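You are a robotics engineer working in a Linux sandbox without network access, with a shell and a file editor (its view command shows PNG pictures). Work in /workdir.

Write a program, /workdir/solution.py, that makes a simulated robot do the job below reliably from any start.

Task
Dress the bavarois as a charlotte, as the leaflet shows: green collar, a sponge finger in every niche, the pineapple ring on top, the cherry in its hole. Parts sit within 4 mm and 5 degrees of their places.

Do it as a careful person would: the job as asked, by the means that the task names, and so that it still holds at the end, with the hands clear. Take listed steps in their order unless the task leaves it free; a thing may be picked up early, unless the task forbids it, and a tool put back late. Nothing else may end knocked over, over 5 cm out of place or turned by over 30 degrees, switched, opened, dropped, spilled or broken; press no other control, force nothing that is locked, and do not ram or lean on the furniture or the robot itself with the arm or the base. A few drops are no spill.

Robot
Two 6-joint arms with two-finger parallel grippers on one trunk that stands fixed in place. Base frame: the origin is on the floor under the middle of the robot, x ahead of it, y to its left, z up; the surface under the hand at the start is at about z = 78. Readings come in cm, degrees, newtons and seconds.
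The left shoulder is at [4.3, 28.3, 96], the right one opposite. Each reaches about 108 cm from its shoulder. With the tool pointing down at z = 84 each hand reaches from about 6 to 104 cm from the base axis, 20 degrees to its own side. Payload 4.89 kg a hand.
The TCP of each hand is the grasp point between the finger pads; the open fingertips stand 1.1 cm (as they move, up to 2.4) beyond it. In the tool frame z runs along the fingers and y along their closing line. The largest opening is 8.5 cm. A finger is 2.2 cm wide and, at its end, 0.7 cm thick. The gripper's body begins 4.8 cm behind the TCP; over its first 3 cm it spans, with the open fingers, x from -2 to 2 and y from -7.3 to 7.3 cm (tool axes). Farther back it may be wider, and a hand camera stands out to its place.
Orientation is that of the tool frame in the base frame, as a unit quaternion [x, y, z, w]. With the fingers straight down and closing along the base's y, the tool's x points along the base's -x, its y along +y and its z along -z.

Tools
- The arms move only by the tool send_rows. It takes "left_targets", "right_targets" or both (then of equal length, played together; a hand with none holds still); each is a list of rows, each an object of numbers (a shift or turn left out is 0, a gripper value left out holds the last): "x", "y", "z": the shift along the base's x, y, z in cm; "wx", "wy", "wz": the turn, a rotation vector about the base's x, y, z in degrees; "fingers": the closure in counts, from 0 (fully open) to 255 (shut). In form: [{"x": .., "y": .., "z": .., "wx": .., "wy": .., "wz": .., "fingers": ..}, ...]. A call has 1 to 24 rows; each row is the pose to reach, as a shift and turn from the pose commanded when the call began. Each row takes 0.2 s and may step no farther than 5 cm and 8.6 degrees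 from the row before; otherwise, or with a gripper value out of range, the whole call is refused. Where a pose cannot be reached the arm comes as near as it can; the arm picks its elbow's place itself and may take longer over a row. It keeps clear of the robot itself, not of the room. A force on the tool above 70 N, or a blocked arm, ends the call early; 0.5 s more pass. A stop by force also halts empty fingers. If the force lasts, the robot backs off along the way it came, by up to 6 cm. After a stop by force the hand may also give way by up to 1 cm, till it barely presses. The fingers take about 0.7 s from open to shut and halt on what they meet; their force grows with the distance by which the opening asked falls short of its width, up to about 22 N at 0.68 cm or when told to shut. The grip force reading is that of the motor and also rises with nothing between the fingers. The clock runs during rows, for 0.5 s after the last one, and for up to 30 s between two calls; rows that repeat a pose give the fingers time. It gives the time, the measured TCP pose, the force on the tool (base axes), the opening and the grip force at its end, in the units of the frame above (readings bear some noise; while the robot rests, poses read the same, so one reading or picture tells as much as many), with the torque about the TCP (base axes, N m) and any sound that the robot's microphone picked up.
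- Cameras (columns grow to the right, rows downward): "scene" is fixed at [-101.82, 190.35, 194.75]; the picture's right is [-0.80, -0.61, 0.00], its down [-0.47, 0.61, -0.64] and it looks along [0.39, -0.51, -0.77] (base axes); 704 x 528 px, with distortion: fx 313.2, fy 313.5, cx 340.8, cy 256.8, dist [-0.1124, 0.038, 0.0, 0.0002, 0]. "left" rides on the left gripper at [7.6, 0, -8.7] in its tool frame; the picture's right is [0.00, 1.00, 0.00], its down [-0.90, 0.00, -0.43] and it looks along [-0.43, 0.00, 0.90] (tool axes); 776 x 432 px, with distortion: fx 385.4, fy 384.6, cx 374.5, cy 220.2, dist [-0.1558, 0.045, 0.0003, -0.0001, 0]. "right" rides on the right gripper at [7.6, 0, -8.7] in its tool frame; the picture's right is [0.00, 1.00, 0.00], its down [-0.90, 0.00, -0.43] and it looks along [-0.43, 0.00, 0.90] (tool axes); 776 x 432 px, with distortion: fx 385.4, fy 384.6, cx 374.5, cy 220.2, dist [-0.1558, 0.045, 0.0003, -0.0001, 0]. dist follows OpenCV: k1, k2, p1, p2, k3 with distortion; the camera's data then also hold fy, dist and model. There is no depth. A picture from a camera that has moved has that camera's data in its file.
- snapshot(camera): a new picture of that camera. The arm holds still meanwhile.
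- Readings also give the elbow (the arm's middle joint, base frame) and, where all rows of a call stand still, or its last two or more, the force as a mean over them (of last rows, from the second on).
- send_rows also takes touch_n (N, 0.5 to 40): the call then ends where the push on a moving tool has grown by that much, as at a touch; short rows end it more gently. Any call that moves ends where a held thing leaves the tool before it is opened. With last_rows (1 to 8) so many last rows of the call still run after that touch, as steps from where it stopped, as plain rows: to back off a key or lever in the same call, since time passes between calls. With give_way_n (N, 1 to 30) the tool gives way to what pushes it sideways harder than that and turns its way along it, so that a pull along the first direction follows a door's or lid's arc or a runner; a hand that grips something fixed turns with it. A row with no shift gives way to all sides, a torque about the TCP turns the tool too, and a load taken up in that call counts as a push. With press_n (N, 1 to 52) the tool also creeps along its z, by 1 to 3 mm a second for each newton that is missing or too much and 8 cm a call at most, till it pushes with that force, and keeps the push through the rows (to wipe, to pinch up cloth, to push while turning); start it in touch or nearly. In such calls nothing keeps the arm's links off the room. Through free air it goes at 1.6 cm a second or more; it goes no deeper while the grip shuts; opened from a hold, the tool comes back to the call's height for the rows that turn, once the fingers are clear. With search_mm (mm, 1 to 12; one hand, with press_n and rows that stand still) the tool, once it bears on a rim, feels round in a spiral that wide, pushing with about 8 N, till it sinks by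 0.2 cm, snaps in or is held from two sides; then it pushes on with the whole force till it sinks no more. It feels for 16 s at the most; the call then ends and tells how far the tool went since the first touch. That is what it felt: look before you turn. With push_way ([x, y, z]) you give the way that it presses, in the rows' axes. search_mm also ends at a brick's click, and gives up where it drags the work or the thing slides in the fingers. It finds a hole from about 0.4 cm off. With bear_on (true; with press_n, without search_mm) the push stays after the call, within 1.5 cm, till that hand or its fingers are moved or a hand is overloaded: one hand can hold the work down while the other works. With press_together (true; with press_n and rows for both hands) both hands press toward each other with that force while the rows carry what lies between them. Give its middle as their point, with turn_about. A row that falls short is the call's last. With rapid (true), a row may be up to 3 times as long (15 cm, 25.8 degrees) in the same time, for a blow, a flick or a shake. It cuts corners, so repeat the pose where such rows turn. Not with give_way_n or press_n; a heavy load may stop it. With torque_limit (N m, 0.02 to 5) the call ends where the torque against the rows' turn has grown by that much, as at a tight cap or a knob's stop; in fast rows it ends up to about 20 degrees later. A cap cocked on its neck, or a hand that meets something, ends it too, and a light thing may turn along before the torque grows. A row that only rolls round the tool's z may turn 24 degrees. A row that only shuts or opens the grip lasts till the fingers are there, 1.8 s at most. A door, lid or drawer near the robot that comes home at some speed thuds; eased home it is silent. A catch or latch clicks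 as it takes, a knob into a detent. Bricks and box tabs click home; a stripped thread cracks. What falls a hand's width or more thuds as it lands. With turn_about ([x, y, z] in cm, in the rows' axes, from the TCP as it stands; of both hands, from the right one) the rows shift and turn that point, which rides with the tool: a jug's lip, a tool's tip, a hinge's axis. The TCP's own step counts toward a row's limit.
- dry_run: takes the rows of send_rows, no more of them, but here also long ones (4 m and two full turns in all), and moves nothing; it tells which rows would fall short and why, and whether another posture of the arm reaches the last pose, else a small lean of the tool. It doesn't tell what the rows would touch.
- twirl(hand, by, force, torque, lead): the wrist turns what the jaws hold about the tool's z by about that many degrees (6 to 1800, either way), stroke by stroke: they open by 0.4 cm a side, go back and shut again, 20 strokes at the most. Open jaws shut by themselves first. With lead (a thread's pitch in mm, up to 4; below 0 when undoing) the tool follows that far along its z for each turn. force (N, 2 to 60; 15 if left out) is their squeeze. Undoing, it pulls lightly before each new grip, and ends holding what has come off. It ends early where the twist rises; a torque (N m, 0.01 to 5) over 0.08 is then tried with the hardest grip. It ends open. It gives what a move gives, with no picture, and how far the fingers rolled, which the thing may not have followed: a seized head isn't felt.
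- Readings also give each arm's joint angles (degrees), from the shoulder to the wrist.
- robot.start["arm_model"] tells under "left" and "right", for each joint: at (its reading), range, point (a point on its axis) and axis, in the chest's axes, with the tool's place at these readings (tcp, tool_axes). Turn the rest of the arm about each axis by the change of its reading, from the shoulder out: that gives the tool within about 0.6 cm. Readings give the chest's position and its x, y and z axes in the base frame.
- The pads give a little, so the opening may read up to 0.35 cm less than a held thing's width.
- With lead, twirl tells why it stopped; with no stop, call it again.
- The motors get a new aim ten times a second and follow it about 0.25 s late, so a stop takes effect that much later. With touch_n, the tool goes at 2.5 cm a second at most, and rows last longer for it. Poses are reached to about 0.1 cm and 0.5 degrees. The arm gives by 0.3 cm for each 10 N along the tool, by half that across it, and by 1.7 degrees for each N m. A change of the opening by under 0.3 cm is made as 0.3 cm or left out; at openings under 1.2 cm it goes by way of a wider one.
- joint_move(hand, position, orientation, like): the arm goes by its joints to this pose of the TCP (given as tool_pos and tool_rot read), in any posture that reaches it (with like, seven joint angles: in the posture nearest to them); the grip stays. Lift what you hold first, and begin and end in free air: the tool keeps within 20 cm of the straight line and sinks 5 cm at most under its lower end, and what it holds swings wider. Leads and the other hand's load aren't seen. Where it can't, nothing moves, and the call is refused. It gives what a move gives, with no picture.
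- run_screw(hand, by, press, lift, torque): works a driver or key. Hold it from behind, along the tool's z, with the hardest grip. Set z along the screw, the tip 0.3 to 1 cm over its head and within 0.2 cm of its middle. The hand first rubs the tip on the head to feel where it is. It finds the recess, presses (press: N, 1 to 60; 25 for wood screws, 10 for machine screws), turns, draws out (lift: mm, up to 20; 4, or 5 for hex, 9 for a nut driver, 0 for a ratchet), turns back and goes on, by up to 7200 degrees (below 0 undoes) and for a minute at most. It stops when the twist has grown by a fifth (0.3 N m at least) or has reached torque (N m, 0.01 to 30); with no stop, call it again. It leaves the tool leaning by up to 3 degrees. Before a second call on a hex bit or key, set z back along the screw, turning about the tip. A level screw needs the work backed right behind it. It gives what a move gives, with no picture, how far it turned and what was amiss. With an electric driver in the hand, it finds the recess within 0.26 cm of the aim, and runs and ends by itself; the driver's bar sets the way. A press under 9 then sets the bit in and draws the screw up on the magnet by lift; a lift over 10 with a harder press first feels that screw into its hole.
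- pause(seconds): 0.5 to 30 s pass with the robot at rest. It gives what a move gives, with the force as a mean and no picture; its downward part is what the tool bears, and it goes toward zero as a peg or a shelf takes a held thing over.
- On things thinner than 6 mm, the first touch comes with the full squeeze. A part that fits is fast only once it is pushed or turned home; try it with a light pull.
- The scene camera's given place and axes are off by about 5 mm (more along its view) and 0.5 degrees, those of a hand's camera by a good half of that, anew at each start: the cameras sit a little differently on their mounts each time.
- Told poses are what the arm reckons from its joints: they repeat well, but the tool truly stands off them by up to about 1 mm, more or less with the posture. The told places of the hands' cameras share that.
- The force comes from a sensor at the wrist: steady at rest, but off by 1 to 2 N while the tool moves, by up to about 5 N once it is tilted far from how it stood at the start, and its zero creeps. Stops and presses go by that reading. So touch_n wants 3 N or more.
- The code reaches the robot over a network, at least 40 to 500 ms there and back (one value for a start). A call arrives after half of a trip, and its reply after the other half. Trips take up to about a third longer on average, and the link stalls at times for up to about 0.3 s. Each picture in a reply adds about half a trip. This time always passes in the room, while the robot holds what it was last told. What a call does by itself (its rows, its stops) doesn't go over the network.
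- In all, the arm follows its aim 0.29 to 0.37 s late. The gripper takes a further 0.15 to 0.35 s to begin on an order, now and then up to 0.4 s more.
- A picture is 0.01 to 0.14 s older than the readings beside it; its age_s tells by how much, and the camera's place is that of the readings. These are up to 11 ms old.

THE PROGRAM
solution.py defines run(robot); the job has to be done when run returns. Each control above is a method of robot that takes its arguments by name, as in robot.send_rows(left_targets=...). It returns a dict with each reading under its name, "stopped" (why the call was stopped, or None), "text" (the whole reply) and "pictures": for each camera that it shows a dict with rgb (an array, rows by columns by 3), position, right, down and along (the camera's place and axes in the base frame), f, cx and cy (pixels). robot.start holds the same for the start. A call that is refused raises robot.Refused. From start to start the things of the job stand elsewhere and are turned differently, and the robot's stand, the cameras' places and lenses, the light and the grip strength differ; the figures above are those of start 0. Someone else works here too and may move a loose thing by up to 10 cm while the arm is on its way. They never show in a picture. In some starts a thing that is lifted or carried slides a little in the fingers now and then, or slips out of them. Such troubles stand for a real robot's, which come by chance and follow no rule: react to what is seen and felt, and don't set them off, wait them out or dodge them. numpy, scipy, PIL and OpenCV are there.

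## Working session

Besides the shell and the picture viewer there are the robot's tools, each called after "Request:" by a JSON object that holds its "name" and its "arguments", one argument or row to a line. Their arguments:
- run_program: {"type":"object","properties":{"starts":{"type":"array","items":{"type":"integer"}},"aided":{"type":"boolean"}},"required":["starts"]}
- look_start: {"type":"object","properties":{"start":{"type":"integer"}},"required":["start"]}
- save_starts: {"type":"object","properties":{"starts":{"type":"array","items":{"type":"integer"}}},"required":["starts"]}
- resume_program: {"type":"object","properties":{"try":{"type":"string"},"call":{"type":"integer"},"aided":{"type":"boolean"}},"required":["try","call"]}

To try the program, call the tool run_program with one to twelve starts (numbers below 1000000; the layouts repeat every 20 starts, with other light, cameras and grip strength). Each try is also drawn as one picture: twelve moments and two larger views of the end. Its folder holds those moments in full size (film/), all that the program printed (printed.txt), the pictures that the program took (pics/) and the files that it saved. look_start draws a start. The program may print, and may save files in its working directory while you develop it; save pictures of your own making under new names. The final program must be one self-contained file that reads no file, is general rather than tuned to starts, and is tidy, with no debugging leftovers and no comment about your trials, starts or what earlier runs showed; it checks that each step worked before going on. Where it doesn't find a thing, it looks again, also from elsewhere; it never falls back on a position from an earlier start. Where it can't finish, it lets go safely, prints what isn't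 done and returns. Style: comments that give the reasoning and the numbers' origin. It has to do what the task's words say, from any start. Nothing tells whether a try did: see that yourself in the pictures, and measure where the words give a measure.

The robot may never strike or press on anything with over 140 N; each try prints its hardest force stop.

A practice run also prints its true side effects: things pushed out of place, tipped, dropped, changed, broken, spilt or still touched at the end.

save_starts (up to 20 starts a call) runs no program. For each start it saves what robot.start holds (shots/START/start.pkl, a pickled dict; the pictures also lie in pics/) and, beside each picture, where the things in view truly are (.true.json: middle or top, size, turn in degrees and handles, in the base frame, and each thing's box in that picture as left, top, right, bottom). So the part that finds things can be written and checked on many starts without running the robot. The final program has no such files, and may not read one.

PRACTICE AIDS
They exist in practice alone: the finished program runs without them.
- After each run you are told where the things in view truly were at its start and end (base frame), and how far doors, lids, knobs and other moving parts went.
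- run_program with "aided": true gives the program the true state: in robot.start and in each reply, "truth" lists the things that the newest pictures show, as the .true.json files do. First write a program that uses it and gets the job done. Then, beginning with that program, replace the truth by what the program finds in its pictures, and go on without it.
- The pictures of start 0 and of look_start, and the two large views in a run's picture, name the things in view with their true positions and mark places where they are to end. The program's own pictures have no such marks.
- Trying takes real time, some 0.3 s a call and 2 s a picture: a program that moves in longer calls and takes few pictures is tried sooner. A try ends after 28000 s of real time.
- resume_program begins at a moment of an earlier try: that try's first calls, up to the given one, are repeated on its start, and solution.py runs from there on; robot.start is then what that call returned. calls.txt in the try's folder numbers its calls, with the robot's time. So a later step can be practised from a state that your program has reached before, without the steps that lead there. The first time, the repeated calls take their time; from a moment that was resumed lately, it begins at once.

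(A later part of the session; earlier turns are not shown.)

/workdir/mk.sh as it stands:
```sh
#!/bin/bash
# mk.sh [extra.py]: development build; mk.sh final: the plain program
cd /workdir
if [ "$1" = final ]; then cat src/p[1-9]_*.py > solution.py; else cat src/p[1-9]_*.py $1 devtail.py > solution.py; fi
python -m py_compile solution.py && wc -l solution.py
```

```bash
cd /workdir && sed -n 360,700p src/p5_job.py; cat devtail.py
```

```text
    def take_loose(self, part, pose, yaws):
        def check(view):                           # the open jaws leave 0.6 cm to each side
            result = fit(part.shape, pose, [view], SHIFTING)
            note("check", part, result, gap(result.pose, pose))
            return result.support > 0.4 and gap(result.pose, pose) < 0.55
        return self.take(self.right, part, pose, self.roomiest(part, pose, yaws), check)

    def in_hand(self, hand, part, held, view):
        """Measures how a part now sits in the jaws, in which it may have sagged or slid down.
        A slide has to show clearly to be believed."""
        results = [(fit(part.shape, (view.tool @ held).raised(-slide), [view], part.play), slide)
                   for slide in (0, 0.4, 0.8, 1.2)]
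        result = max(results, key=lambda each: each[0].support - 0.15 * each[1])[0]
        note("in hand", hand, part, result, held, view.tool.inverse() @ result.pose,
             [round(each[0].support, 2) for each in results])
        # A light grip may read as none, so then the picture has to be the clearer.
        felt = hand.squeeze > 0.4 and hand.opening > 0.1
        if result.support < (0.35 if felt else 0.6):
            if not felt:
                hand.source = None                 # there is nothing to put back
            raise Setback(f"the {part.name} is not in the jaws")
        return view.tool.inverse() @ result.pose

    def carry(self, hand, part, held, goal):
        """Carries a part to a pose of the tool.  A light grip may be taken for a loss,
        so a stop on the way is followed by a look."""
        for _ in range(3):
            if hand.travel(goal, self.safe_height(hand)):
                return
            self.in_hand(hand, part, held, hand.picture())
        raise Setback(f"the {part.name} could not be carried to its place")

    def placing(self, part, held, seat, yaw):
        """The tool's pose that has a held part upright at a seat."""
        axes = pointing_down(yaw)
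        if part is not CHERRY_PART:
            axes = swing(axes @ held.axis, Z) @ axes
        return Pose(seat.p - axes @ held.p, axes)

    def sight_dish(self, hand, part, held, view):
        """Measures the dish past a held part; tells whether it has stayed where it was."""
        before = self.dish
        if self.track_dish([view], [] if part.solid is None else [(view.tool @ held)(part.solid)]):
            return gap(before, self.dish) < 0.5
        self.find_dish([view])
        return False

    def bring(self, hand, part, held, placing, hover):
        """Brings a part over its seat, and gives its pose in the tool frame as seen there.
        placing(held) is the tool's pose at the seat, by the dish's present pose."""
        for _ in range(3):
            self.carry(hand, part, held, placing(held).raised(hover))
            view = hand.picture()
            held = self.in_hand(hand, part, held, view)
            if self.sight_dish(hand, part, held, view):
                return held
        raise Setback("the dish is not where it was")

    def approach(self, hand, tool):
        """Lines up at the present height, then comes down to a pose short of the seat."""
        if not (hand.move(Pose((*tool.p[:2], hand.aim.p[2]), tool.R), 1.0)
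                and hand.move(tool, 1.0, touch=4)):
            raise Setback("something is in the way above the seat")

    def lower(self, hand, tool, clear):
        """Lowers what the hand holds by touch, from a height at which it is still clear;
        tells whether it got down.  Caught on an edge, it would stay 1 cm or more too high."""
        for sidestep in SIDESTEPS:
            goal = tool @ Pose((*sidestep, 0))
            hand.move(goal.raised(clear), 0.5)
            hand.move(goal, 0.2, touch=3)
            note("lowered", hand, sidestep, hand.pose.p - goal.p)
            if hand.pose.p[2] < goal.p[2] + 0.7:
                return True
        return False

    def set_down(self, hand, tool, clear, opening):
        self.approach(hand, tool.raised(clear))
        if not self.lower(hand, tool, clear):
            raise Setback("the part does not go down to its seat")
        self.release(hand, opening)

    def release(self, hand, opening, rise=6.0):
        hand.jaws(counts(opening))
        hand.source = None
        hand.move(hand.aim.raised(rise), 1.5)

    def let_go(self, hand):
        """Frees a hand after a setback: what it still holds goes back to where it came from."""
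        if hand.source is not None:
            if not (hand.travel(hand.source.raised(3), self.safe_height(hand))
                    and self.lower(hand, hand.source, 3)):
                print(f"What the {hand.side} hand held did not go all the way back.")
            hand.jaws(counts(np.clip(hand.opening + 0.7, 1.3, 8.5)))
            hand.source = None
        hand.move(hand.aim.raised(max(self.safe_height(hand) - hand.aim.p[2], 0)), 1.5)

    # ---- the steps ----

    def inspect(self, part, shape, freedom):
        """Looks at a part on the dish; gives its pose as seen from its seat."""
        self.seated.add(part.name)
        views = self.view_dish(self.right, (-45, 45))
        self.seated.remove(part.name)
        self.places[part.name] = self.seat(part)
        result = fit(shape, self.seat(part), views, freedom, 0.8)
        note("inspect", part, result, self.seat(part).inverse() @ result.pose)
        if result.support < 0.4:
            raise Setback(f"the {part.name} is not at its place")
        return self.seat(part).inverse() @ result.pose

    def set_collar(self):
        part, hand = COLLAR_PART, self.right

        def yaw():      # the inner jaw has room only in front of one of the bavarois' flats
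            return wrap(self.dish.yaw + 90, 360 / NICHES)

        def placing(held):
            return self.placing(part, held, self.seat(part), yaw())

        held = self.take_loose(part, self.locate(part),
                               self.varied([yaw() + 36 * k for k in (0, -1, 1, -2, 2)]))
        tool = placing(self.bring(hand, part, held, placing, 7))
        self.set_down(hand, tool.raised(-0.3), 1.8, 1.25)      # till it is felt to rest
        error = self.inspect(part, collar_shape(self.dish), (1, 1, 0.5, 3, 3, 3))
        # Caught on the wall, it would stand 0.6 cm higher at one side.
        if gap(error, Pose()) > 0.25 or error(circle(COLLAR_OUT, 0, 36))[:, 2].max() > 0.25:
            raise Setback("the collar is not on its ledge")
        self.seated.add(part.name)

    def set_ring(self):
        part, hand = RING_PART, self.right

        def placing(held):
            return self.placing(part, held, self.seat(part), 0)

        held = self.take_loose(part, self.locate(part), self.varied(ANY_YAW))
        tool = placing(self.bring(hand, part, held, placing, 4))
        self.set_down(hand, tool, 1.2, 8.3)
        if gap(self.inspect(part, part.shape, SHIFTING), Pose()) > 0.25:
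            raise Setback("the ring is not in the middle")
        self.seated.add(part.name)

    def take_sponge(self, hand, yaw):
        """Takes a finger from the holder, with the wrist turned about as it will be at this yaw."""
        if self.holder_seen_by is not hand:
            self.view_holder(hand)
        if not self.stock:
            raise Setback("the holder is empty")
        # The right hand reaches only the nearer slots, so the left begins with the others.
        slot = (min if hand is self.right else max)(
            self.stock, key=lambda k: self.right.overreach(self.slot(k)))
        pose = self.slot(slot)
        tool = self.grasp(SPONGE_PART, pose, pose.yaw if yaw < 0 else pose.yaw + 180)

        def check(view):
            sponges = [self.slot(k)(SPONGE) for k in self.stock]
            result = fit(box_shape(HOLDER_SIZE, sponges), self.holder, [view],
                         (0.2, 0.2, 0.01, 0.01, 0.01, 0.5))
            note("holder check", result, gap(result.pose, self.holder))
            return (result.support > 0.5 and gap(result.pose, self.holder) < 0.35
                    and self.in_slot(slot, [view]) is not None)

        held = self.take(hand, SPONGE_PART, pose, tool, check)
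        self.stock.remove(slot)
        hand.move(tool.raised(3), 1.0)
        return held

    def set_sponge(self, k):
        part, yaw = SPONGE_PART, wrap(self.niche(k).yaw, 180)
        hover = self.grasp(part, self.niche(k), yaw).raised(10)
        hand = self.left if self.left.overreach(hover) < 0 else self.right

        def placing(held, outward=0.0):
            seat = self.niche(k) @ Pose((0, -outward, 0))
            return self.placing(part, held, seat, yaw + wrap(seat.yaw - yaw, 180))

        try:
            held = self.take_sponge(hand, yaw)
        finally:
            self.holder_seen_by = None             # after a setback it is looked at afresh
        clear = LEDGE_Z - POCKET_Z + 0.5
        for _ in range(4):
            held = self.bring(hand, part, held, placing, 9.8)
            # Midway between bavarois and collar, the foot comes down to just above its pocket.
            # From there the camera's small errors tell least, as foot and pocket share them.
            self.approach(hand, placing(held, 0.15).raised(clear))
            if self.sight_dish(hand, part, held, hand.picture()):
                if self.lower(hand, placing(held), clear):
                    break
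                # Set down on an edge, a finger swivels in the jaws.
                part = part._replace(play=(0.3, 0.3, 0.1, 4, 4, 0.05))
        else:
            raise Setback("the sponge finger does not go down into its niche")
        self.release(hand, 1.7, 9.0)
        self.filled.add(k)
        view = hand.picture()
        self.track_dish([view])
        if not (self.in_niche(k, [view]) or self.in_niche(k, self.view_dish(hand, ALL_ROUND))):
            self.filled.remove(k)
            raise Setback("the sponge finger does not stand in its niche")
        self.holder_seen_by = hand

    def in_niche(self, k, views):
        """Whether a finger stands in a niche.  Its top is redder (a from 0.15 up) than the
        bavarois and the dish (up to 0.12), but not than the table, so only points count
        that have the dish behind them."""
        points = self.niche(k)(corners(np.linspace(-0.7, 0.7, 5), (0,), np.linspace(2.1, 3.6, 6)))
        redness = []
        for view in views:
            pixels = view.project(points)
            behind = sight_radius(view, self.dish, self.dish.inverse()(points), PLATE_Z)
            keep = view.unhidden(pixels, view.cover(self.dressing(k), 0)) & (behind < PLATE_R - 0.2)
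            redness.extend(view.sample(view.a, pixels)[keep])
        note("niche", k, len(redness), float(np.median(redness or [0])))
        return len(redness) > 0 and np.median(redness) > 0.135

    def lie(self, pose):
        """The pose of the cherry at this place with the way it lies, from close pictures."""
        self.places.pop(CHERRY_PART.name, None)    # the open jaws come down beside it
        views = [self.look(self.right, pose.p, 14, yaw, pitch, pose.p[0] + CHERRY_R)
                 for yaw, pitch in ((-50, 30), (0, 30), (50, 30), (0, -20))]
        self.places[CHERRY_PART.name] = pose
        result = fit(CHERRY_PART.shape, pose, views, SHIFTING, 0.4)
        if result.support < 0.3:
            note("lie", CHERRY_PART, result)
            raise Setback("the cherry is no longer where it was")
        pose = Pose(result.pose.p, swing(Z, cherry_axis(views, result.pose.p)))
        note("axis", CHERRY_PART, Fit(pose, result.support, result.count), bearing(pose.axis))
        return pose

    def turn_cherry(self, pose, board):
        """Lays the cherry on the board, nearer to upright.  It is taken with its cap on the
        camera's side, so that the cap comes up as the hand leans over to the bare right;
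        at 60 degrees the hand still clears the board.  Where that grasp is not to be had,
        the cherry is only laid down with its cap to the left."""
        part, hand = CHERRY_PART, self.right
        cap = 180 if pose.tilt > 170 else bearing(pose.axis)
        best = wrap(cap - 180)
        yaws = sorted((yaw for yaw in wrap(best + np.arange(0, 360, 5)) if abs(yaw) <= 120),
                      key=lambda yaw: abs(wrap(yaw - best, 180)) + abs(wrap(yaw - best)) / 100)
        held = self.take_loose(part, pose, yaws)
        askew = wrap(tool_yaw(hand.source) - best)
        axes = pointing_down(np.clip(wrap(askew - 90), -135, 135))
        if abs(askew) < 20:
            axes = turn(min(pose.tilt, 60) * X) @ axes
        note("turn", cap, askew, Pose(R=axes @ held.R).tilt)
        # The cherry, or a corner of the leaning fingertips, is to end 1 mm above the board.
        depth = max(CHERRY_R, -np.min(((jaw_solids(2.1)[0] - held.p) @ axes.T)[:, 2]))
        tool = Pose(board.raised(depth + 0.1).p - axes @ held.p, axes)
        self.carry(hand, part, held, tool.raised(2))
        self.set_down(hand, tool, 2, 3.6)
        self.places[part.name] = board.raised(part.size[1])

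    def set_cherry(self):
        part, hand = CHERRY_PART, self.right

        def placing(held):
            # The jaws do not fit into the ring's hole, so they let go 1 mm above it.
            tool = self.placing(part, held, self.seat(part), 0)
            lowest = self.seat(RING_PART).p[2] + RING_H / 2 + 0.1 + fingertip(part.pinch[0])
            return tool.raised(max(lowest - tool.p[2], 0))

        for _ in range(7):                         # from its cap to its foot takes three turns
            pose = self.lie(self.locate(part))
            if pose.tilt < 20:
                break
            self.turn_cherry(pose, self.view_board())
        else:
            raise Setback("the cherry does not stay on its foot")
        held = self.take_loose(part, pose, self.varied(ANY_YAW))
        tool = placing(self.bring(hand, part, held, placing, 5))
        self.set_down(hand, tool, 1.5, 2.6)
        self.places[part.name] = self.seat(part)
        if not self.in_hole(self.view_dish(hand, (-45, 45))):
            raise Setback("the cherry is not in its hole")
        self.seated.add(part.name)

    def in_hole(self, views):
        """Whether the cherry is in the ring's hole: its top then shows red from all sides."""
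        top = self.seat(CHERRY_PART)(circle(0.6, 0.5, 12))
        note("hole", [float(np.mean(view.sample(view.likeness(["red"]), view.project(top)))) for view in views])
        return all(np.mean(view.sample(view.likeness(["red"]), view.project(top))) > 0.6
                   for view in views)

    def review(self):
        """A last look at the whole, as later steps may have disturbed earlier ones."""
        views = self.view_dish(self.right, ALL_ROUND)
        self.filled = {k for k in self.filled if self.in_niche(k, views)}
        sponges = [self.niche(k)(SPONGE) for k in self.filled]
        for part, shape in ((COLLAR_PART, collar_shape(self.dish, sponges)),
                            (RING_PART, ring_shape(sponges))):
            result = fit(shape, self.seat(part), views, SHIFTING)
            note("review", part, result)
            if result.support < 0.3 or gap(result.pose, self.seat(part)) > 0.4:
                self.seated.discard(part.name)
        if not (self.in_hole(views) and self.lie(self.seat(CHERRY_PART)).tilt < 20):
            self.seated.discard(CHERRY_PART.name)

    def attempt(self, name, step, *arguments, tries=5):
        """Does a step, again after a setback; tells whether it got done."""
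        for self.setbacks in range(tries):
            try:
                step(*arguments)
                return True
            except (Setback, self.right.robot.Refused) as setback:
                print(f"{name}: {setback}")
                note("setback", name, setback)
                for hand in (self.left, self.right):
                    self.let_go(hand)
        return False

    def dress(self):
        """The leaflet's steps.  The rest is left where the collar fails, as it could not be
        put on afterwards; the cherry is left where there is no ring to hold it."""
        if (self.attempt("finding the kit", self.get_bearings, tries=2)
                and all(self.attempt(f"{hand.side} camera", self.calibrate, hand)
                        for hand in (self.left, self.right))
                and self.attempt("collar", self.set_collar)):
            has_ring = self.attempt("pineapple ring", self.set_ring)
            for k in range(NICHES):
                self.attempt(f"sponge finger {k + 1}", self.set_sponge, k, tries=4)
            if has_ring:
                self.attempt("cherry", self.set_cherry)
            self.attempt("last look", self.review, tries=1)
        for hand in (self.left, self.right):
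            self.park(hand)
        missing = [part.name for part in LOOSE if part.name not in self.seated]
        missing += [f"sponge finger {k + 1}" for k in range(NICHES) if k not in self.filled]
        print(f"Not done: {', '.join(missing)}." if missing else "All parts are on the charlotte.")


def run(robot):
    Charlotte(robot).dress()


# ================= development harness =================
import pickle as _pk, time as _time, traceback as _tb
np.set_printoptions(precision=2, suppress=True, linewidth=250)
_LOG = open('log.txt', 'w'); _S = dict(n=0, truth=[], t=0, all={}, job=None, moved={})
def _log(*a): print(f"{_S['t']:6.1f}", *a, file=_LOG, flush=True)
_NAMES = {'collar': 'green collar', 'pineapple ring': 'pineapple ring', 'cherry': 'cocktail cherry', 'sponge finger': 'sponge finger'}
def _true(name, near):
    c = [t for t in _S['truth'] if t['name'] == name]
    if not c: return ''
    t = min(c, key=lambda t: np.linalg.norm(np.array(t['centre']) - near)); d = near - np.array(t['centre'])
    if name in ('bavarois dish', 'biscuit holder', 'garnish board'): d = d[:2]
    return f" [err {d} yaw {t['yaw']} tilt {t['tilt']}]"
def _fmt(w):
    if isinstance(w, Fit): return f"fit({w.pose.p} yaw {w.pose.yaw:.1f} tilt {w.pose.tilt:.1f} sup {w.support:.2f} n {w.count})"
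    if isinstance(w, Pose): return f"P({w.p} ax {w.axis})"
    if isinstance(w, Hand): return f"{w.side}(w {w.opening} f {w.squeeze})"
    if isinstance(w, Part): return w.name
    if isinstance(w, list) and w and isinstance(w[0], View): return f"{len(w)}v"
    if isinstance(w, float): return f"{w:.2f}"
    return str(w)
def note(*words):
    f = [w for w in words if isinstance(w, Fit)]; p = [w for w in words if isinstance(w, Part)]; extra = ''
    name = _NAMES[p[0].name] if p else {'calibrate': 'bavarois dish', 'track': 'bavarois dish', 'holder': 'biscuit holder', 'holder check': 'biscuit holder', 'board': 'garnish board', 'slot': 'sponge finger', 'niche': 'sponge finger'}.get(words[0])
    if f and name: extra = _true(name, f[0].pose.p)
    if words[0] == 'calibrate': extra += f" mount {words[1].camera.error.p} {turn_of(words[1].camera.error.R)}"
    if words[0] == 'bearings':
        j = _S['job']; extra = f"dish {_fmt(j.dish)} {j.dish.yaw:.0f} holder {_fmt(j.holder)} {j.holder.yaw:.0f} " + ' '.join(f"{k} {v.p}" for k, v in j.places.items())
    _log(f"#{_S['n']}", *map(_fmt, words), extra)
    if words[0] == 'setback':
        _S['sb'] = _S.get('sb', 0) + 1
        if _S['sb'] > globals().get('MAXSB', 8): raise _Quit()
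def _verdict():
    T = _S.get('final')
    if not T: return
    d = [t for t in T if t['name'] == 'bavarois dish'][0]; c = np.array(d['centre'][:2]); out = []; fs = []
    for t in T:
        z = {'green collar': 81.9, 'pineapple ring': 85.5, 'cocktail cherry': 85.9}.get(t['name']); p = np.array(t['centre'])
        if z: out.append(f"{t['name'][-6:]} {np.linalg.norm(p - (*c, z)):.2f}/{t['tilt']}")
        if t['name'] == 'sponge finger':
            b = d['yaw'] + 36 * round((bearing(p[:2] - c) - d['yaw']) / 36)
            fs.append((np.linalg.norm(p - (*(c + 5.75 * (turn(b * Z) @ X)[:2]), 83.15)), abs(wrap(t['yaw'] - b - 90, 180)), t['tilt']))
    _log('VERDICT', *out, 'fingers', len(fs), 'max off/yaw/tilt', np.max(fs, 0) if fs else '')
class _Quit(Exception): pass
class _Spy:
    def __init__(s, r): s.r = r; s.start = r.start; s.Refused = r.Refused; s.last = r.start
    def __getattr__(s, k):
        def call(**kw):
            out = getattr(s.r, k)(**kw); _S['t'] = out.get('time_s', _S['t']); _S['truth'] = out.get('truth') or []
            if sum(t['name'] == 'bavarois dish' for t in _S['truth']) and k == 'snapshot': _S['final'] = _S['truth']
            for t in _S['truth']:
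                if t['name'] in ('bavarois dish', 'biscuit holder', 'green collar', 'pineapple ring', 'cocktail cherry'):
                    o = _S['all'].get(t['name']); _S['all'][t['name']] = t; j = _S['job']
                    if o and j.left.source is None and j.right.source is None and np.linalg.norm(np.subtract(o['centre'], t['centre'])) > 0.6: _log('   MOVED', t['name'], o['centre'], t['centre'], t['tilt'])
            if k == 'snapshot':
                _S['n'] += 1; h = kw['camera']; hand = getattr(_S['job'], h); j = _S['job']
                p = dict(out['pictures'][h]); p['rgb'] = cv2.imencode('.png', p['rgb'], [cv2.IMWRITE_PNG_COMPRESSION, 1])[1]
                _pk.dump(dict(hand=h, picture=p, truth=_S['truth'], opening=hand.opening, error=(hand.camera.error.p, hand.camera.error.R), on_tool=(hand.camera.on_tool.p, hand.camera.on_tool.R), woods=hand.camera.woods,
                              dish=None if j.dish is None else (j.dish.p, j.dish.R), holder=None if j.holder is None else (j.holder.p, j.holder.R), filled=j.filled, stock=j.stock, seated=j.seated), open(f"v{_S['n']:03}.pkl", 'wb'))
            else:
                for h in ('left', 'right'):
                    rows = kw.get(h + '_targets')
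                    if rows and (out['stopped'] or 'heard' in out or (len(rows) == 1 and out[h + '_finger_force'] > 0.3)):
                        _log('   call', h, len(rows), rows[-1].get('fingers'), out[h + '_tool_pos'], 'w', out[h + '_width'], 'f', out[h + '_finger_force'], 'F', out[h + '_force'], (out['stopped'] or '')[:75], out.get('heard', ''))
            return out
        return call
def run(robot):
    t0 = _time.process_time(); job = _S['job'] = Charlotte(_Spy(robot))
    try: MAIN(job) if 'MAIN' in globals() else job.dress()
    except _Quit: print('dev quit')
    except Exception: _tb.print_exc(file=_LOG); _LOG.flush(); raise
    _verdict()
    _log('END cpu', round(_time.process_time() - t0), 'pics', _S['n'])
```

```bash
cd /workdir && ./mk.sh && cp -r src src_019
```

```text
1507 solution.py
```

Request:
{"name": "run_program", "arguments": {
  "starts": [22,69,70,74,3,5,7,10],
  "aided": true
}}

```text
start 22: the program ran to its end; ended at 1183 s after 615 calls; force stops 0; side effects: none; picture: runs/020_start22/film.png
truly, at the start (base frame, cm): bavarois dish middle [71.0, -1.9, 81.4], turned -85.0 degrees; sponge finger middle [66.7, 31.7, 83.0], turned -90.0 degrees; sponge finger middle [66.7, 27.1, 83.0], turned -90.0 degrees; sponge finger middle [66.7, 22.5, 83.0], turned -90.0 degrees; sponge finger middle [66.7, 17.9, 83.0], turned -90.0 degrees; sponge finger middle [66.7, 13.3, 83.0], turned -90.0 degrees; sponge finger middle [72.3, 31.7, 83.0], turned -90.0 degrees; sponge finger middle [72.3, 27.1, 83.0], turned -90.0 degrees; sponge finger middle [72.3, 22.5, 83.0], turned -90.0 degrees; sponge finger middle [72.3, 17.9, 83.0], turned -90.0 degrees; sponge finger middle [72.3, 13.3, 83.0], turned -90.0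 degrees; green collar middle [66.4, -40.1, 80.1], turned -37.0 degrees; pineapple ring middle [79.6, -20.8, 79.2], turned 164.0 degrees; cocktail cherry middle [57.4, -20.5, 79.0], turned 6.0 degrees; biscuit holder middle [69.5, 22.5, 79.5], turned -90.0 degrees; garnish board middle [68.9, -28.9, 78.5], turned -91.0 degrees
truly, at the end (base frame, cm): bavarois dish middle [71.0, -1.9, 81.4], turned -85.0 degrees; sponge finger middle [76.6, -3.1, 83.1], turned -103.0 degrees; sponge finger middle [73.8, 3.1, 83.1], turned -31.0 degrees; sponge finger middle [67.3, 2.5, 83.1], turned -139.0 degrees; sponge finger middle [65.7, -4.2, 83.1], turned -67.0 degrees; sponge finger middle [68.0, -6.8, 83.1], turned -31.0 degrees; sponge finger middle [71.6, -7.7, 83.1], turned -175.0 degrees; sponge finger middle [74.8, -6.2, 83.1], turned -139.0 degrees; sponge finger middle [76.4, 0.3, 83.1], turned -66.0 degrees; sponge finger middle [70.5, 3.8, 83.1], turned -175.0 degrees; sponge finger middle [65.3, -0.6, 83.1], turned -103.0 degrees; green collar middle [71.1, -2.0, 81.9], turned -38.0 degrees; pineapple ring middle [71.0, -1.8, 85.5], turned 179.0 degrees; cocktail cherry middle [71.0, -1.9, 85.9], turned 63.0 degrees; garnish board middle [68.9, -28.9, 78.5], turned -91.0 degrees; biscuit holder middle [69.5, 22.5, 79.5], turned -90.0 degrees
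truly, parts that move: kitchen scale tare button slides from 0 (shut) to 2 (open) mm: -0 at the start, -0 to -0 on the way, -0 at the end; blender speed dial turns from 0 (shut) to 135 (open) degrees: 0 at the start, 0 to 0 on the way, 0 at the end
All parts are on the charlotte.

start 69: the program ran to its end; ended at 1503 s after 672 calls; force stops 0; side effects: none; picture: runs/020_start69/film.png
truly, at the start (base frame, cm): bavarois dish middle [63.5, -1.5, 81.4], turned -90.0 degrees; sponge finger middle [56.7, 31.6, 83.0], turned -91.0 degrees; sponge finger middle [56.6, 27.0, 83.0], turned -91.0 degrees; sponge finger middle [56.5, 22.4, 83.0], turned -91.0 degrees; sponge finger middle [56.5, 17.8, 83.0], turned -91.0 degrees; sponge finger middle [56.4, 13.2, 83.0], turned -91.0 degrees; sponge finger middle [62.3, 31.5, 83.0], turned -91.0 degrees; sponge finger middle [62.2, 26.9, 83.0], turned -91.0 degrees; sponge finger middle [62.1, 22.3, 83.0], turned -91.0 degrees; sponge finger middle [62.1, 17.7, 83.0], turned -91.0 degrees; sponge finger middle [62.0, 13.1, 83.0], turned -91.0 degrees; green collar middle [62.0, -38.2, 80.1], turned 130.0 degrees; pineapple ring middle [48.6, 4.6, 78.6], turned 170.0 degrees; cocktail cherry middle [74.5, -19.4, 79.0], turned -68.0 degrees; kitchen scale tare button middle [75.4, 26.5, 79.9], slid to -0.0 (shut 0.0, open 0.2); biscuit holder middle [59.3, 22.3, 79.5], turned -91.0 degrees
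truly, at the end (base frame, cm): bavarois dish middle [60.0, -5.0, 81.4], turned -89.0 degrees; sponge finger middle [63.4, -9.6, 83.1], turned -143.0 degrees; sponge finger middle [65.6, -3.2, 83.1], turned -71.0 degrees; sponge finger middle [56.6, -0.3, 83.1], turned -143.0 degrees; sponge finger middle [54.5, -7.0, 83.1], turned -71.0 degrees; sponge finger middle [56.6, -9.9, 83.1], turned -35.0 degrees; sponge finger middle [60.1, -10.8, 83.1], turned -180.0 degrees; sponge finger middle [65.4, -6.8, 83.1], turned -107.0 degrees; sponge finger middle [63.3, -0.3, 83.1], turned -35.0 degrees; sponge finger middle [60.0, 0.7, 83.1], turned -179.0 degrees; sponge finger middle [54.4, -3.3, 83.1], turned -108.0 degrees; green collar middle [60.0, -5.0, 81.9], turned 130.0 degrees; pineapple ring middle [59.9, -5.1, 85.5], turned 169.0 degrees; cocktail cherry middle [60.1, -5.1, 85.9], turned 11.0 degrees; biscuit holder middle [59.3, 22.3, 79.5], turned -91.0 degrees; garnish board middle [61.3, -29.5, 78.5], turned -100.0 degrees
truly, parts that move: kitchen scale tare button slides from 0 (shut) to 2 (open) mm: -0 at the start, -0 to -0 on the way, -0 at the end; blender speed dial turns from 0 (shut) to 135 (open) degrees: 0 at the start, 0 to 0 on the way, 0 at the end
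left camera: the pictures of the dish do not agree
All parts are on the charlotte.

start 70: the program ran to its end; ended at 781 s after 453 calls; force stops 0; side effects: none; picture: runs/020_start70/film.png
truly, at the start (base frame, cm): bavarois dish middle [68.0, 4.9, 81.4], turned -92.0 degrees; sponge finger middle [61.7, 36.7, 83.0], turned -90.0 degrees; sponge finger middle [61.7, 32.1, 83.0], turned -90.0 degrees; sponge finger middle [61.7, 27.5, 83.0], turned -90.0 degrees; sponge finger middle [61.7, 22.9, 83.0], turned -90.0 degrees; sponge finger middle [61.7, 18.3, 83.0], turned -90.0 degrees; sponge finger middle [67.3, 36.7, 83.0], turned -90.0 degrees; sponge finger middle [67.3, 32.1, 83.0], turned -90.0 degrees; sponge finger middle [67.3, 27.5, 83.0], turned -90.0 degrees; sponge finger middle [67.3, 22.9, 83.0], turned -90.0 degrees; sponge finger middle [67.3, 18.3, 83.0], turned -90.0 degrees; green collar middle [56.8, -32.8, 79.9], turned 67.0 degrees; pineapple ring middle [73.9, -14.1, 79.3], turned -76.0 degrees; cocktail cherry middle [55.6, -11.1, 80.0], turned -130.0 degrees; garnish board middle [63.3, -24.4, 78.5], turned -92.0 degrees; biscuit holder middle [64.5, 27.5, 79.5], turned -90.0 degrees
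truly, at the end (base frame, cm): bavarois dish middle [68.0, 5.0, 81.4], turned -92.0 degrees; sponge finger middle [71.2, 0.2, 83.1], turned -146.0 degrees; sponge finger middle [73.6, 6.5, 83.1], turned -74.0 degrees; sponge finger middle [64.7, 9.7, 83.1], turned -146.0 degrees; sponge finger middle [62.4, 3.3, 83.1], turned -74.0 degrees; sponge finger middle [64.4, 0.4, 83.1], turned -38.0 degrees; sponge finger middle [67.7, -0.8, 83.1], turned -2.0 degrees; sponge finger middle [73.4, 3.1, 83.1], turned -110.0 degrees; sponge finger middle [71.5, 9.5, 83.1], turned -38.0 degrees; sponge finger middle [68.1, 10.7, 83.1], turned -2.0 degrees; sponge finger middle [62.4, 7.1, 83.1], turned -110.0 degrees; green collar middle [68.0, 4.9, 81.9], turned 67.0 degrees; pineapple ring middle [67.9, 5.0, 85.5], turned -60.0 degrees; cocktail cherry middle [68.0, 5.0, 85.9], turned -131.0 degrees; biscuit holder middle [64.5, 27.5, 79.5], turned -90.0 degrees; garnish board middle [63.3, -24.4, 78.5], turned -92.0 degrees
truly, parts that move: kitchen scale tare button slides from 0 (shut) to 2 (open) mm: -0 at the start, -0 to -0 on the way, -0 at the end
All parts are on the charlotte.

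start 74: the program ran to its end; ended at 1018 s after 502 calls; force stops 0; side effects: none; picture: runs/020_start74/film.png
truly, at the start (base frame, cm): bavarois dish middle [65.9, -12.5, 81.4], turned -92.0 degrees; sponge finger middle [61.8, 23.1, 83.0], turned -91.0 degrees; sponge finger middle [61.7, 18.5, 83.0], turned -91.0 degrees; sponge finger middle [61.6, 13.9, 83.0], turned -91.0 degrees; sponge finger middle [61.5, 9.3, 83.0], turned -91.0 degrees; sponge finger middle [61.3, 4.7, 83.0], turned -91.0 degrees; sponge finger middle [67.4, 23.0, 83.0], turned -91.0 degrees; sponge finger middle [67.3, 18.4, 83.0], turned -91.0 degrees; sponge finger middle [67.2, 13.8, 83.0], turned -91.0 degrees; sponge finger middle [67.1, 9.2, 83.0], turned -91.0 degrees; sponge finger middle [66.9, 4.6, 83.0], turned -91.0 degrees; green collar middle [69.1, -43.5, 80.1], turned 166.0 degrees; pineapple ring middle [66.3, -29.1, 79.6], turned -84.0 degrees; cocktail cherry middle [51.8, -36.0, 79.0], turned 71.0 degrees; biscuit holder middle [64.4, 13.9, 79.5], turned -91.0 degrees; kitchen scale tare button middle [80.4, 16.5, 79.9], slid to -0.0 (shut 0.0, open 0.2)
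truly, at the end (base frame, cm): bavarois dish middle [65.9, -12.3, 81.4], turned -92.0 degrees; sponge finger middle [71.6, -10.7, 83.1], turned -74.0 degrees; sponge finger middle [66.2, -6.6, 83.1], turned -1.0 degrees; sponge finger middle [60.5, -10.3, 83.1], turned -109.0 degrees; sponge finger middle [62.4, -16.9, 83.1], turned -38.0 degrees; sponge finger middle [69.2, -17.0, 83.1], turned -147.0 degrees; sponge finger middle [65.9, -18.1, 83.1], turned -2.0 degrees; sponge finger middle [71.4, -14.2, 83.1], turned -110.0 degrees; sponge finger middle [69.5, -7.8, 83.1], turned -38.0 degrees; sponge finger middle [62.7, -7.4, 83.1], turned -146.0 degrees; sponge finger middle [60.4, -13.9, 83.1], turned -74.0 degrees; green collar middle [65.9, -12.4, 81.9], turned 166.0 degrees; pineapple ring middle [65.9, -12.4, 85.5], turned -82.0 degrees; cocktail cherry middle [65.9, -12.4, 85.9], turned 63.0 degrees; garnish board middle [63.7, -38.2, 78.5], turned -84.0 degrees
truly, parts that move: kitchen scale tare button slides from 0 (shut) to 2 (open) mm: -0 at the start, -0 to -0 on the way, -0 at the end
All parts are on the charlotte.

start 3: the program ran to its end; ended at 1077 s after 494 calls; force stops 0; side effects: none; picture: runs/020_start3/film.png
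truly, at the start (base frame, cm): bavarois dish middle [71.3, 0.2, 81.4], turned -90.0 degrees; sponge finger middle [66.7, 31.7, 83.0], turned -90.0 degrees; sponge finger middle [66.7, 27.1, 83.0], turned -90.0 degrees; sponge finger middle [66.7, 22.5, 83.0], turned -90.0 degrees; sponge finger middle [66.7, 17.9, 83.0], turned -90.0 degrees; sponge finger middle [66.7, 13.3, 83.0], turned -90.0 degrees; sponge finger middle [72.3, 31.7, 83.0], turned -90.0 degrees; sponge finger middle [72.3, 27.1, 83.0], turned -90.0 degrees; sponge finger middle [72.3, 22.5, 83.0], turned -90.0 degrees; sponge finger middle [72.3, 17.9, 83.0], turned -90.0 degrees; sponge finger middle [72.3, 13.3, 83.0], turned -90.0 degrees; green collar middle [74.1, -40.5, 80.0], turned -7.0 degrees; pineapple ring middle [78.4, -21.9, 79.6], turned -77.0 degrees; cocktail cherry middle [58.0, -20.4, 79.0], turned -102.0 degrees; biscuit holder middle [69.5, 22.5, 79.5], turned -90.0 degrees; garnish board middle [70.6, -27.3, 78.5], turned -84.0 degrees
truly, at the end (base frame, cm): bavarois dish middle [71.3, 0.3, 81.4], turned -90.0 degrees; sponge finger middle [76.9, -1.5, 83.1], turned -108.0 degrees; sponge finger middle [74.6, 4.9, 83.1], turned -36.0 degrees; sponge finger middle [67.9, 4.9, 83.1], turned -144.0 degrees; sponge finger middle [65.7, -1.5, 83.1], turned -72.0 degrees; sponge finger middle [67.9, -4.4, 83.1], turned -36.0 degrees; sponge finger middle [71.2, -5.5, 83.1], turned -180.0 degrees; sponge finger middle [74.7, -4.4, 83.1], turned -144.0 degrees; sponge finger middle [76.7, 2.0, 83.1], turned -72.0 degrees; sponge finger middle [71.1, 6.0, 83.1], turned -180.0 degrees; sponge finger middle [65.8, 2.1, 83.1], turned -108.0 degrees; green collar middle [71.2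, 0.2, 81.9], turned -7.0 degrees; pineapple ring middle [71.2, 0.2, 85.5], turned -76.0 degrees; cocktail cherry middle [71.2, 0.2, 85.9], turned -92.0 degrees; biscuit holder middle [69.5, 22.5, 79.5], turned -90.0 degrees
truly, parts that move: kitchen scale tare button slides from 0 (shut) to 2 (open) mm: -0 at the start, -0 to -0 on the way, -0 at the end; blender speed dial turns from 0 (shut) to 135 (open) degrees: 0 at the start, 0 to 0 on the way, 0 at the end; pulse button slides from 0 (shut) to 3 (open) mm: -0 at the start, -0 to -0 on the way, -0 at the end
cherry: the cherry is no longer where it was
All parts are on the charlotte.

start 5: the program ran to its end; ended at 812 s after 437 calls; force stops 0; side effects: none; picture: runs/020_start5/film.png
truly, at the start (base frame, cm): bavarois dish middle [62.2, -6.3, 81.4], turned -99.0 degrees; sponge finger middle [56.6, 27.1, 83.0], turned -88.0 degrees; sponge finger middle [56.7, 22.5, 83.0], turned -88.0 degrees; sponge finger middle [56.9, 17.9, 83.0], turned -88.0 degrees; sponge finger middle [57.0, 13.3, 83.0], turned -88.0 degrees; sponge finger middle [57.2, 8.7, 83.0], turned -88.0 degrees; sponge finger middle [62.2, 27.2, 83.0], turned -88.0 degrees; sponge finger middle [62.3, 22.6, 83.0], turned -88.0 degrees; sponge finger middle [62.5, 18.1, 83.0], turned -88.0 degrees; sponge finger middle [62.6, 13.5, 83.0], turned -88.0 degrees; sponge finger middle [62.8, 8.9, 83.0], turned -88.0 degrees; green collar middle [59.6, -44.9, 80.1], turned -106.0 degrees; pineapple ring middle [68.7, -26.7, 79.6], turned -49.0 degrees; cocktail cherry middle [53.2, -23.7, 80.0], turned -45.0 degrees; garnish board middle [60.2, -35.3, 78.5], turned -89.0 degrees; leaflet middle [85.5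, -6.5, 91.3], turned -90.0 degrees
truly, at the end (base frame, cm): bavarois dish middle [62.3, -6.2, 81.4], turned -99.0 degrees; sponge finger middle [67.4, -8.8, 83.1], turned -117.0 degrees; sponge finger middle [66.4, -2.1, 83.1], turned -44.0 degrees; sponge finger middle [59.7, -1.1, 83.1], turned -152.0 degrees; sponge finger middle [56.4, -7.1, 83.1], turned -81.0 degrees; sponge finger middle [58.3, -10.2, 83.1], turned -44.0 degrees; sponge finger middle [61.4, -11.9, 83.1], turned -8.0 degrees; sponge finger middle [64.9, -11.2, 83.1], turned -152.0 degrees; sponge finger middle [68.1, -5.3, 83.1], turned -81.0 degrees; sponge finger middle [63.1, -0.5, 83.1], turned -8.0 degrees; sponge finger middle [57.0, -3.5, 83.1], turned -117.0 degrees; green collar middle [62.3, -6.2, 81.9], turned -106.0 degrees; pineapple ring middle [62.2, -6.1, 85.5], turned -34.0 degrees; cocktail cherry middle [62.3, -6.1, 85.9], turned -46.0 degrees; garnish board middle [60.2, -35.3, 78.5], turned -89.0 degrees; biscuit holder middle [59.7, 18.0, 79.5], turned -88.0 degrees
truly, parts that move: kitchen scale tare button slides from 0 (shut) to 2 (open) mm: -0 at the start, -0 to -0 on the way, -0 at the end; blender speed dial turns from 0 (shut) to 135 (open) degrees: 0 at the start, 0 to 0 on the way, 0 at the end; pulse button slides from 0 (shut) to 3 (open) mm: -0 at the start, -0 to -0 on the way, -0 at the end
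All parts are on the charlotte.

start 7: the program ran to its end; ended at 817 s after 444 calls; force stops 0; side effects: none; picture: runs/020_start7/film.png
truly, at the start (base frame, cm): bavarois dish middle [64.5, -11.1, 81.4], turned -90.0 degrees; sponge finger middle [56.7, 21.7, 83.0], turned -90.0 degrees; sponge finger middle [56.7, 17.1, 83.0], turned -90.0 degrees; sponge finger middle [56.7, 12.5, 83.0], turned -90.0 degrees; sponge finger middle [56.7, 7.9, 83.0], turned -90.0 degrees; sponge finger middle [56.7, 3.3, 83.0], turned -90.0 degrees; sponge finger middle [62.3, 21.7, 83.0], turned -90.0 degrees; sponge finger middle [62.3, 17.1, 83.0], turned -90.0 degrees; sponge finger middle [62.3, 12.5, 83.0], turned -90.0 degrees; sponge finger middle [62.3, 7.9, 83.0], turned -90.0 degrees; sponge finger middle [62.3, 3.3, 83.0], turned -90.0 degrees; green collar middle [53.9, -47.0, 79.9], turned 33.0 degrees; pineapple ring middle [51.8, -26.9, 79.6], turned -128.0 degrees; cocktail cherry middle [70.3, -28.1, 79.0], turned -9.0 degrees; garnish board middle [59.0, -37.5, 78.5], turned -90.0 degrees; teaspoon middle [84.2, -42.6, 83.4], turned -75.0 degrees
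truly, at the end (base frame, cm): bavarois dish middle [64.5, -10.9, 81.4], turned -90.0 degrees; sponge finger middle [70.1, -12.6, 83.1], turned -108.0 degrees; sponge finger middle [67.8, -6.2, 83.1], turned -36.0 degrees; sponge finger middle [61.1, -6.1, 83.1], turned -144.0 degrees; sponge finger middle [58.9, -12.6, 83.1], turned -72.0 degrees; sponge finger middle [61.0, -15.5, 83.1], turned -36.0 degrees; sponge finger middle [64.4, -16.6, 83.1], turned 1.0 degrees; sponge finger middle [67.8, -15.6, 83.1], turned -144.0 degrees; sponge finger middle [70.0, -9.1, 83.1], turned -71.0 degrees; sponge finger middle [64.5, -5.1, 83.1], turned -180.0 degrees; sponge finger middle [58.9, -9.0, 83.1], turned -107.0 degrees; green collar middle [64.5, -10.9, 81.9], turned 32.0 degrees; pineapple ring middle [64.5, -10.8, 85.5], turned -128.0 degrees; cocktail cherry middle [64.6, -10.9, 85.9], turned -9.0 degrees; garnish board middle [59.0, -37.5, 78.5], turned -90.0 degrees; biscuit holder middle [59.5, 12.5, 79.5], turned -90.0 degrees
truly, parts that move: blender speed dial turns from 0 (shut) to 135 (open) degrees: 0 at the start, 0 to 0 on the way, 0 at the end; kitchen scale tare button slides from 0 (shut) to 2 (open) mm: -0 at the start, -0 to -0 on the way, -0 at the end
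All parts are on the charlotte.

start 10: the program ran to its end; ended at 786 s after 443 calls; force stops 0; side effects: none; picture: runs/020_start10/film.png
truly, at the start (base frame, cm): bavarois dish middle [68.0, 4.9, 81.4], turned -92.0 degrees; sponge finger middle [61.7, 36.7, 83.0], turned -90.0 degrees; sponge finger middle [61.7, 32.1, 83.0], turned -90.0 degrees; sponge finger middle [61.7, 27.5, 83.0], turned -90.0 degrees; sponge finger middle [61.7, 22.9, 83.0], turned -90.0 degrees; sponge finger middle [61.7, 18.3, 83.0], turned -90.0 degrees; sponge finger middle [67.3, 36.7, 83.0], turned -90.0 degrees; sponge finger middle [67.3, 32.1, 83.0], turned -90.0 degrees; sponge finger middle [67.3, 27.5, 83.0], turned -90.0 degrees; sponge finger middle [67.3, 22.9, 83.0], turned -90.0 degrees; sponge finger middle [67.3, 18.3, 83.0], turned -90.0 degrees; green collar middle [56.8, -32.8, 79.9], turned 67.0 degrees; pineapple ring middle [73.9, -14.1, 79.3], turned -76.0 degrees; cocktail cherry middle [55.6, -11.1, 80.0], turned -130.0 degrees; garnish board middle [63.3, -24.4, 78.5], turned -92.0 degrees; biscuit holder middle [64.5, 27.5, 79.5], turned -90.0 degrees
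truly, at the end (base frame, cm): bavarois dish middle [68.0, 4.9, 81.4], turned -92.0 degrees; sponge finger middle [71.3, 0.2, 83.1], turned -146.0 degrees; sponge finger middle [73.6, 6.6, 83.1], turned -74.0 degrees; sponge finger middle [64.8, 9.7, 83.1], turned -146.0 degrees; sponge finger middle [62.4, 3.3, 83.1], turned -74.0 degrees; sponge finger middle [64.5, 0.3, 83.1], turned -38.0 degrees; sponge finger middle [67.8, -0.9, 83.1], turned -2.0 degrees; sponge finger middle [73.5, 3.0, 83.1], turned -110.0 degrees; sponge finger middle [71.6, 9.5, 83.1], turned -38.0 degrees; sponge finger middle [68.2, 10.6, 83.1], turned -1.0 degrees; sponge finger middle [62.5, 6.9, 83.1], turned -110.0 degrees; green collar middle [67.9, 4.8, 81.9], turned 69.0 degrees; pineapple ring middle [68.0, 4.9, 85.5], turned -60.0 degrees; cocktail cherry middle [67.9, 4.9, 85.9], turned -132.0 degrees; biscuit holder middle [64.5, 27.5, 79.5], turned -90.0 degrees; garnish board middle [63.3, -24.4, 78.5], turned -92.0 degrees
truly, parts that move: kitchen scale tare button slides from 0 (shut) to 2 (open) mm: -0 at the start, -0 to -0 on the way, -0 at the end
All parts are on the charlotte.
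```

```bash
cd /workdir && for d in runs/020_*; do echo $d; grep -E "VERDICT|setback|MOVED|hole|END" $d/log.txt | cut -c1-200; done
```

```text
runs/020_start10
 739.5 #87 hole [0.9034978747367859, 1.0] 
 755.9 #90 hole [0.9395022392272949, 0.9166666865348816, 1.0] 
 785.8 VERDICT collar 0.14/0 e ring 0.00/0 cherry 0.10/0 fingers 10 max off/yaw/tilt [0.15 1.   0.  ]
 785.8 END cpu 29 pics 94
runs/020_start22
1132.5 #117 hole [0.8562736511230469, 0.9181185364723206] 
1150.5 #120 hole [0.9099610447883606, 0.9289779663085938, 1.0] 
1183.0 VERDICT collar 0.14/0 e ring 0.10/0 cherry 0.00/0 fingers 10 max off/yaw/tilt [0.18 1.   0.  ]
1183.0 END cpu 39 pics 124
runs/020_start3
 873.2    MOVED cocktail cherry [58.0, -20.4, 79.0] [59.6, -27.2, 79.0] 0
 897.5 #82 setback cherry the cherry is no longer where it was 
1020.0 #94 hole [0.931884765625, 0.9863700270652771] 
1040.3 #97 hole [1.0, 0.9167415499687195, 1.0] 
1077.0 VERDICT collar 0.14/0 e ring 0.14/0 cherry 0.14/0 fingers 10 max off/yaw/tilt [0.21 0.   0.  ]
1077.0 END cpu 30 pics 101
runs/020_start5
 764.1 #87 hole [0.9074582457542419, 0.9203736186027527] 
 781.1 #90 hole [0.9093062877655029, 0.8897969126701355, 1.0] 
 811.5 VERDICT collar 0.00/0 e ring 0.14/0 cherry 0.10/0 fingers 10 max off/yaw/tilt [0.23 1.   0.  ]
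 811.5 END cpu 29 pics 94
runs/020_start69
  66.4    MOVED bavarois dish [63.5, -1.5, 81.4] [60.0, -5.3, 81.4] 0
  87.8 #11 setback left camera the pictures of the dish do not agree 
1444.8 #138 hole [0.8989133834838867, 0.9166666865348816] 
1465.7 #141 hole [0.9039126038551331, 0.9697416424751282, 1.0] 
1503.1 VERDICT collar 0.00/0 e ring 0.14/0 cherry 0.14/0 fingers 10 max off/yaw/tilt [0.22 1.   0.  ]
1503.1 END cpu 42 pics 145
runs/020_start7
 770.0 #87 hole [0.9166666865348816, 0.9217681288719177] 
 787.0 #90 hole [0.7938033938407898, 0.9777951240539551, 1.0] 
 817.2 VERDICT collar 0.00/0 e ring 0.10/0 cherry 0.10/0 fingers 10 max off/yaw/tilt [0.19 1.   0.  ]
 817.2 END cpu 29 pics 94
runs/020_start70
 734.7 #90 hole [0.90115886926651, 1.0] 
 751.7 #93 hole [0.8347744941711426, 0.9166666865348816, 1.0] 
 780.6 VERDICT collar 0.10/0 e ring 0.10/0 cherry 0.00/0 fingers 10 max off/yaw/tilt [0.24 0.   0.  ]
 780.6 END cpu 30 pics 97
runs/020_start74
 966.4 #101 hole [0.9166666865348816, 0.9351341724395752] 
 984.9 #104 hole [0.9189727902412415, 0.9166666865348816, 1.0] 
1017.6 VERDICT collar 0.10/0 e ring 0.10/0 cherry 0.10/0 fingers 10 max off/yaw/tilt [0.21 1.   0.  ]
1017.6 END cpu 37 pics 108
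```

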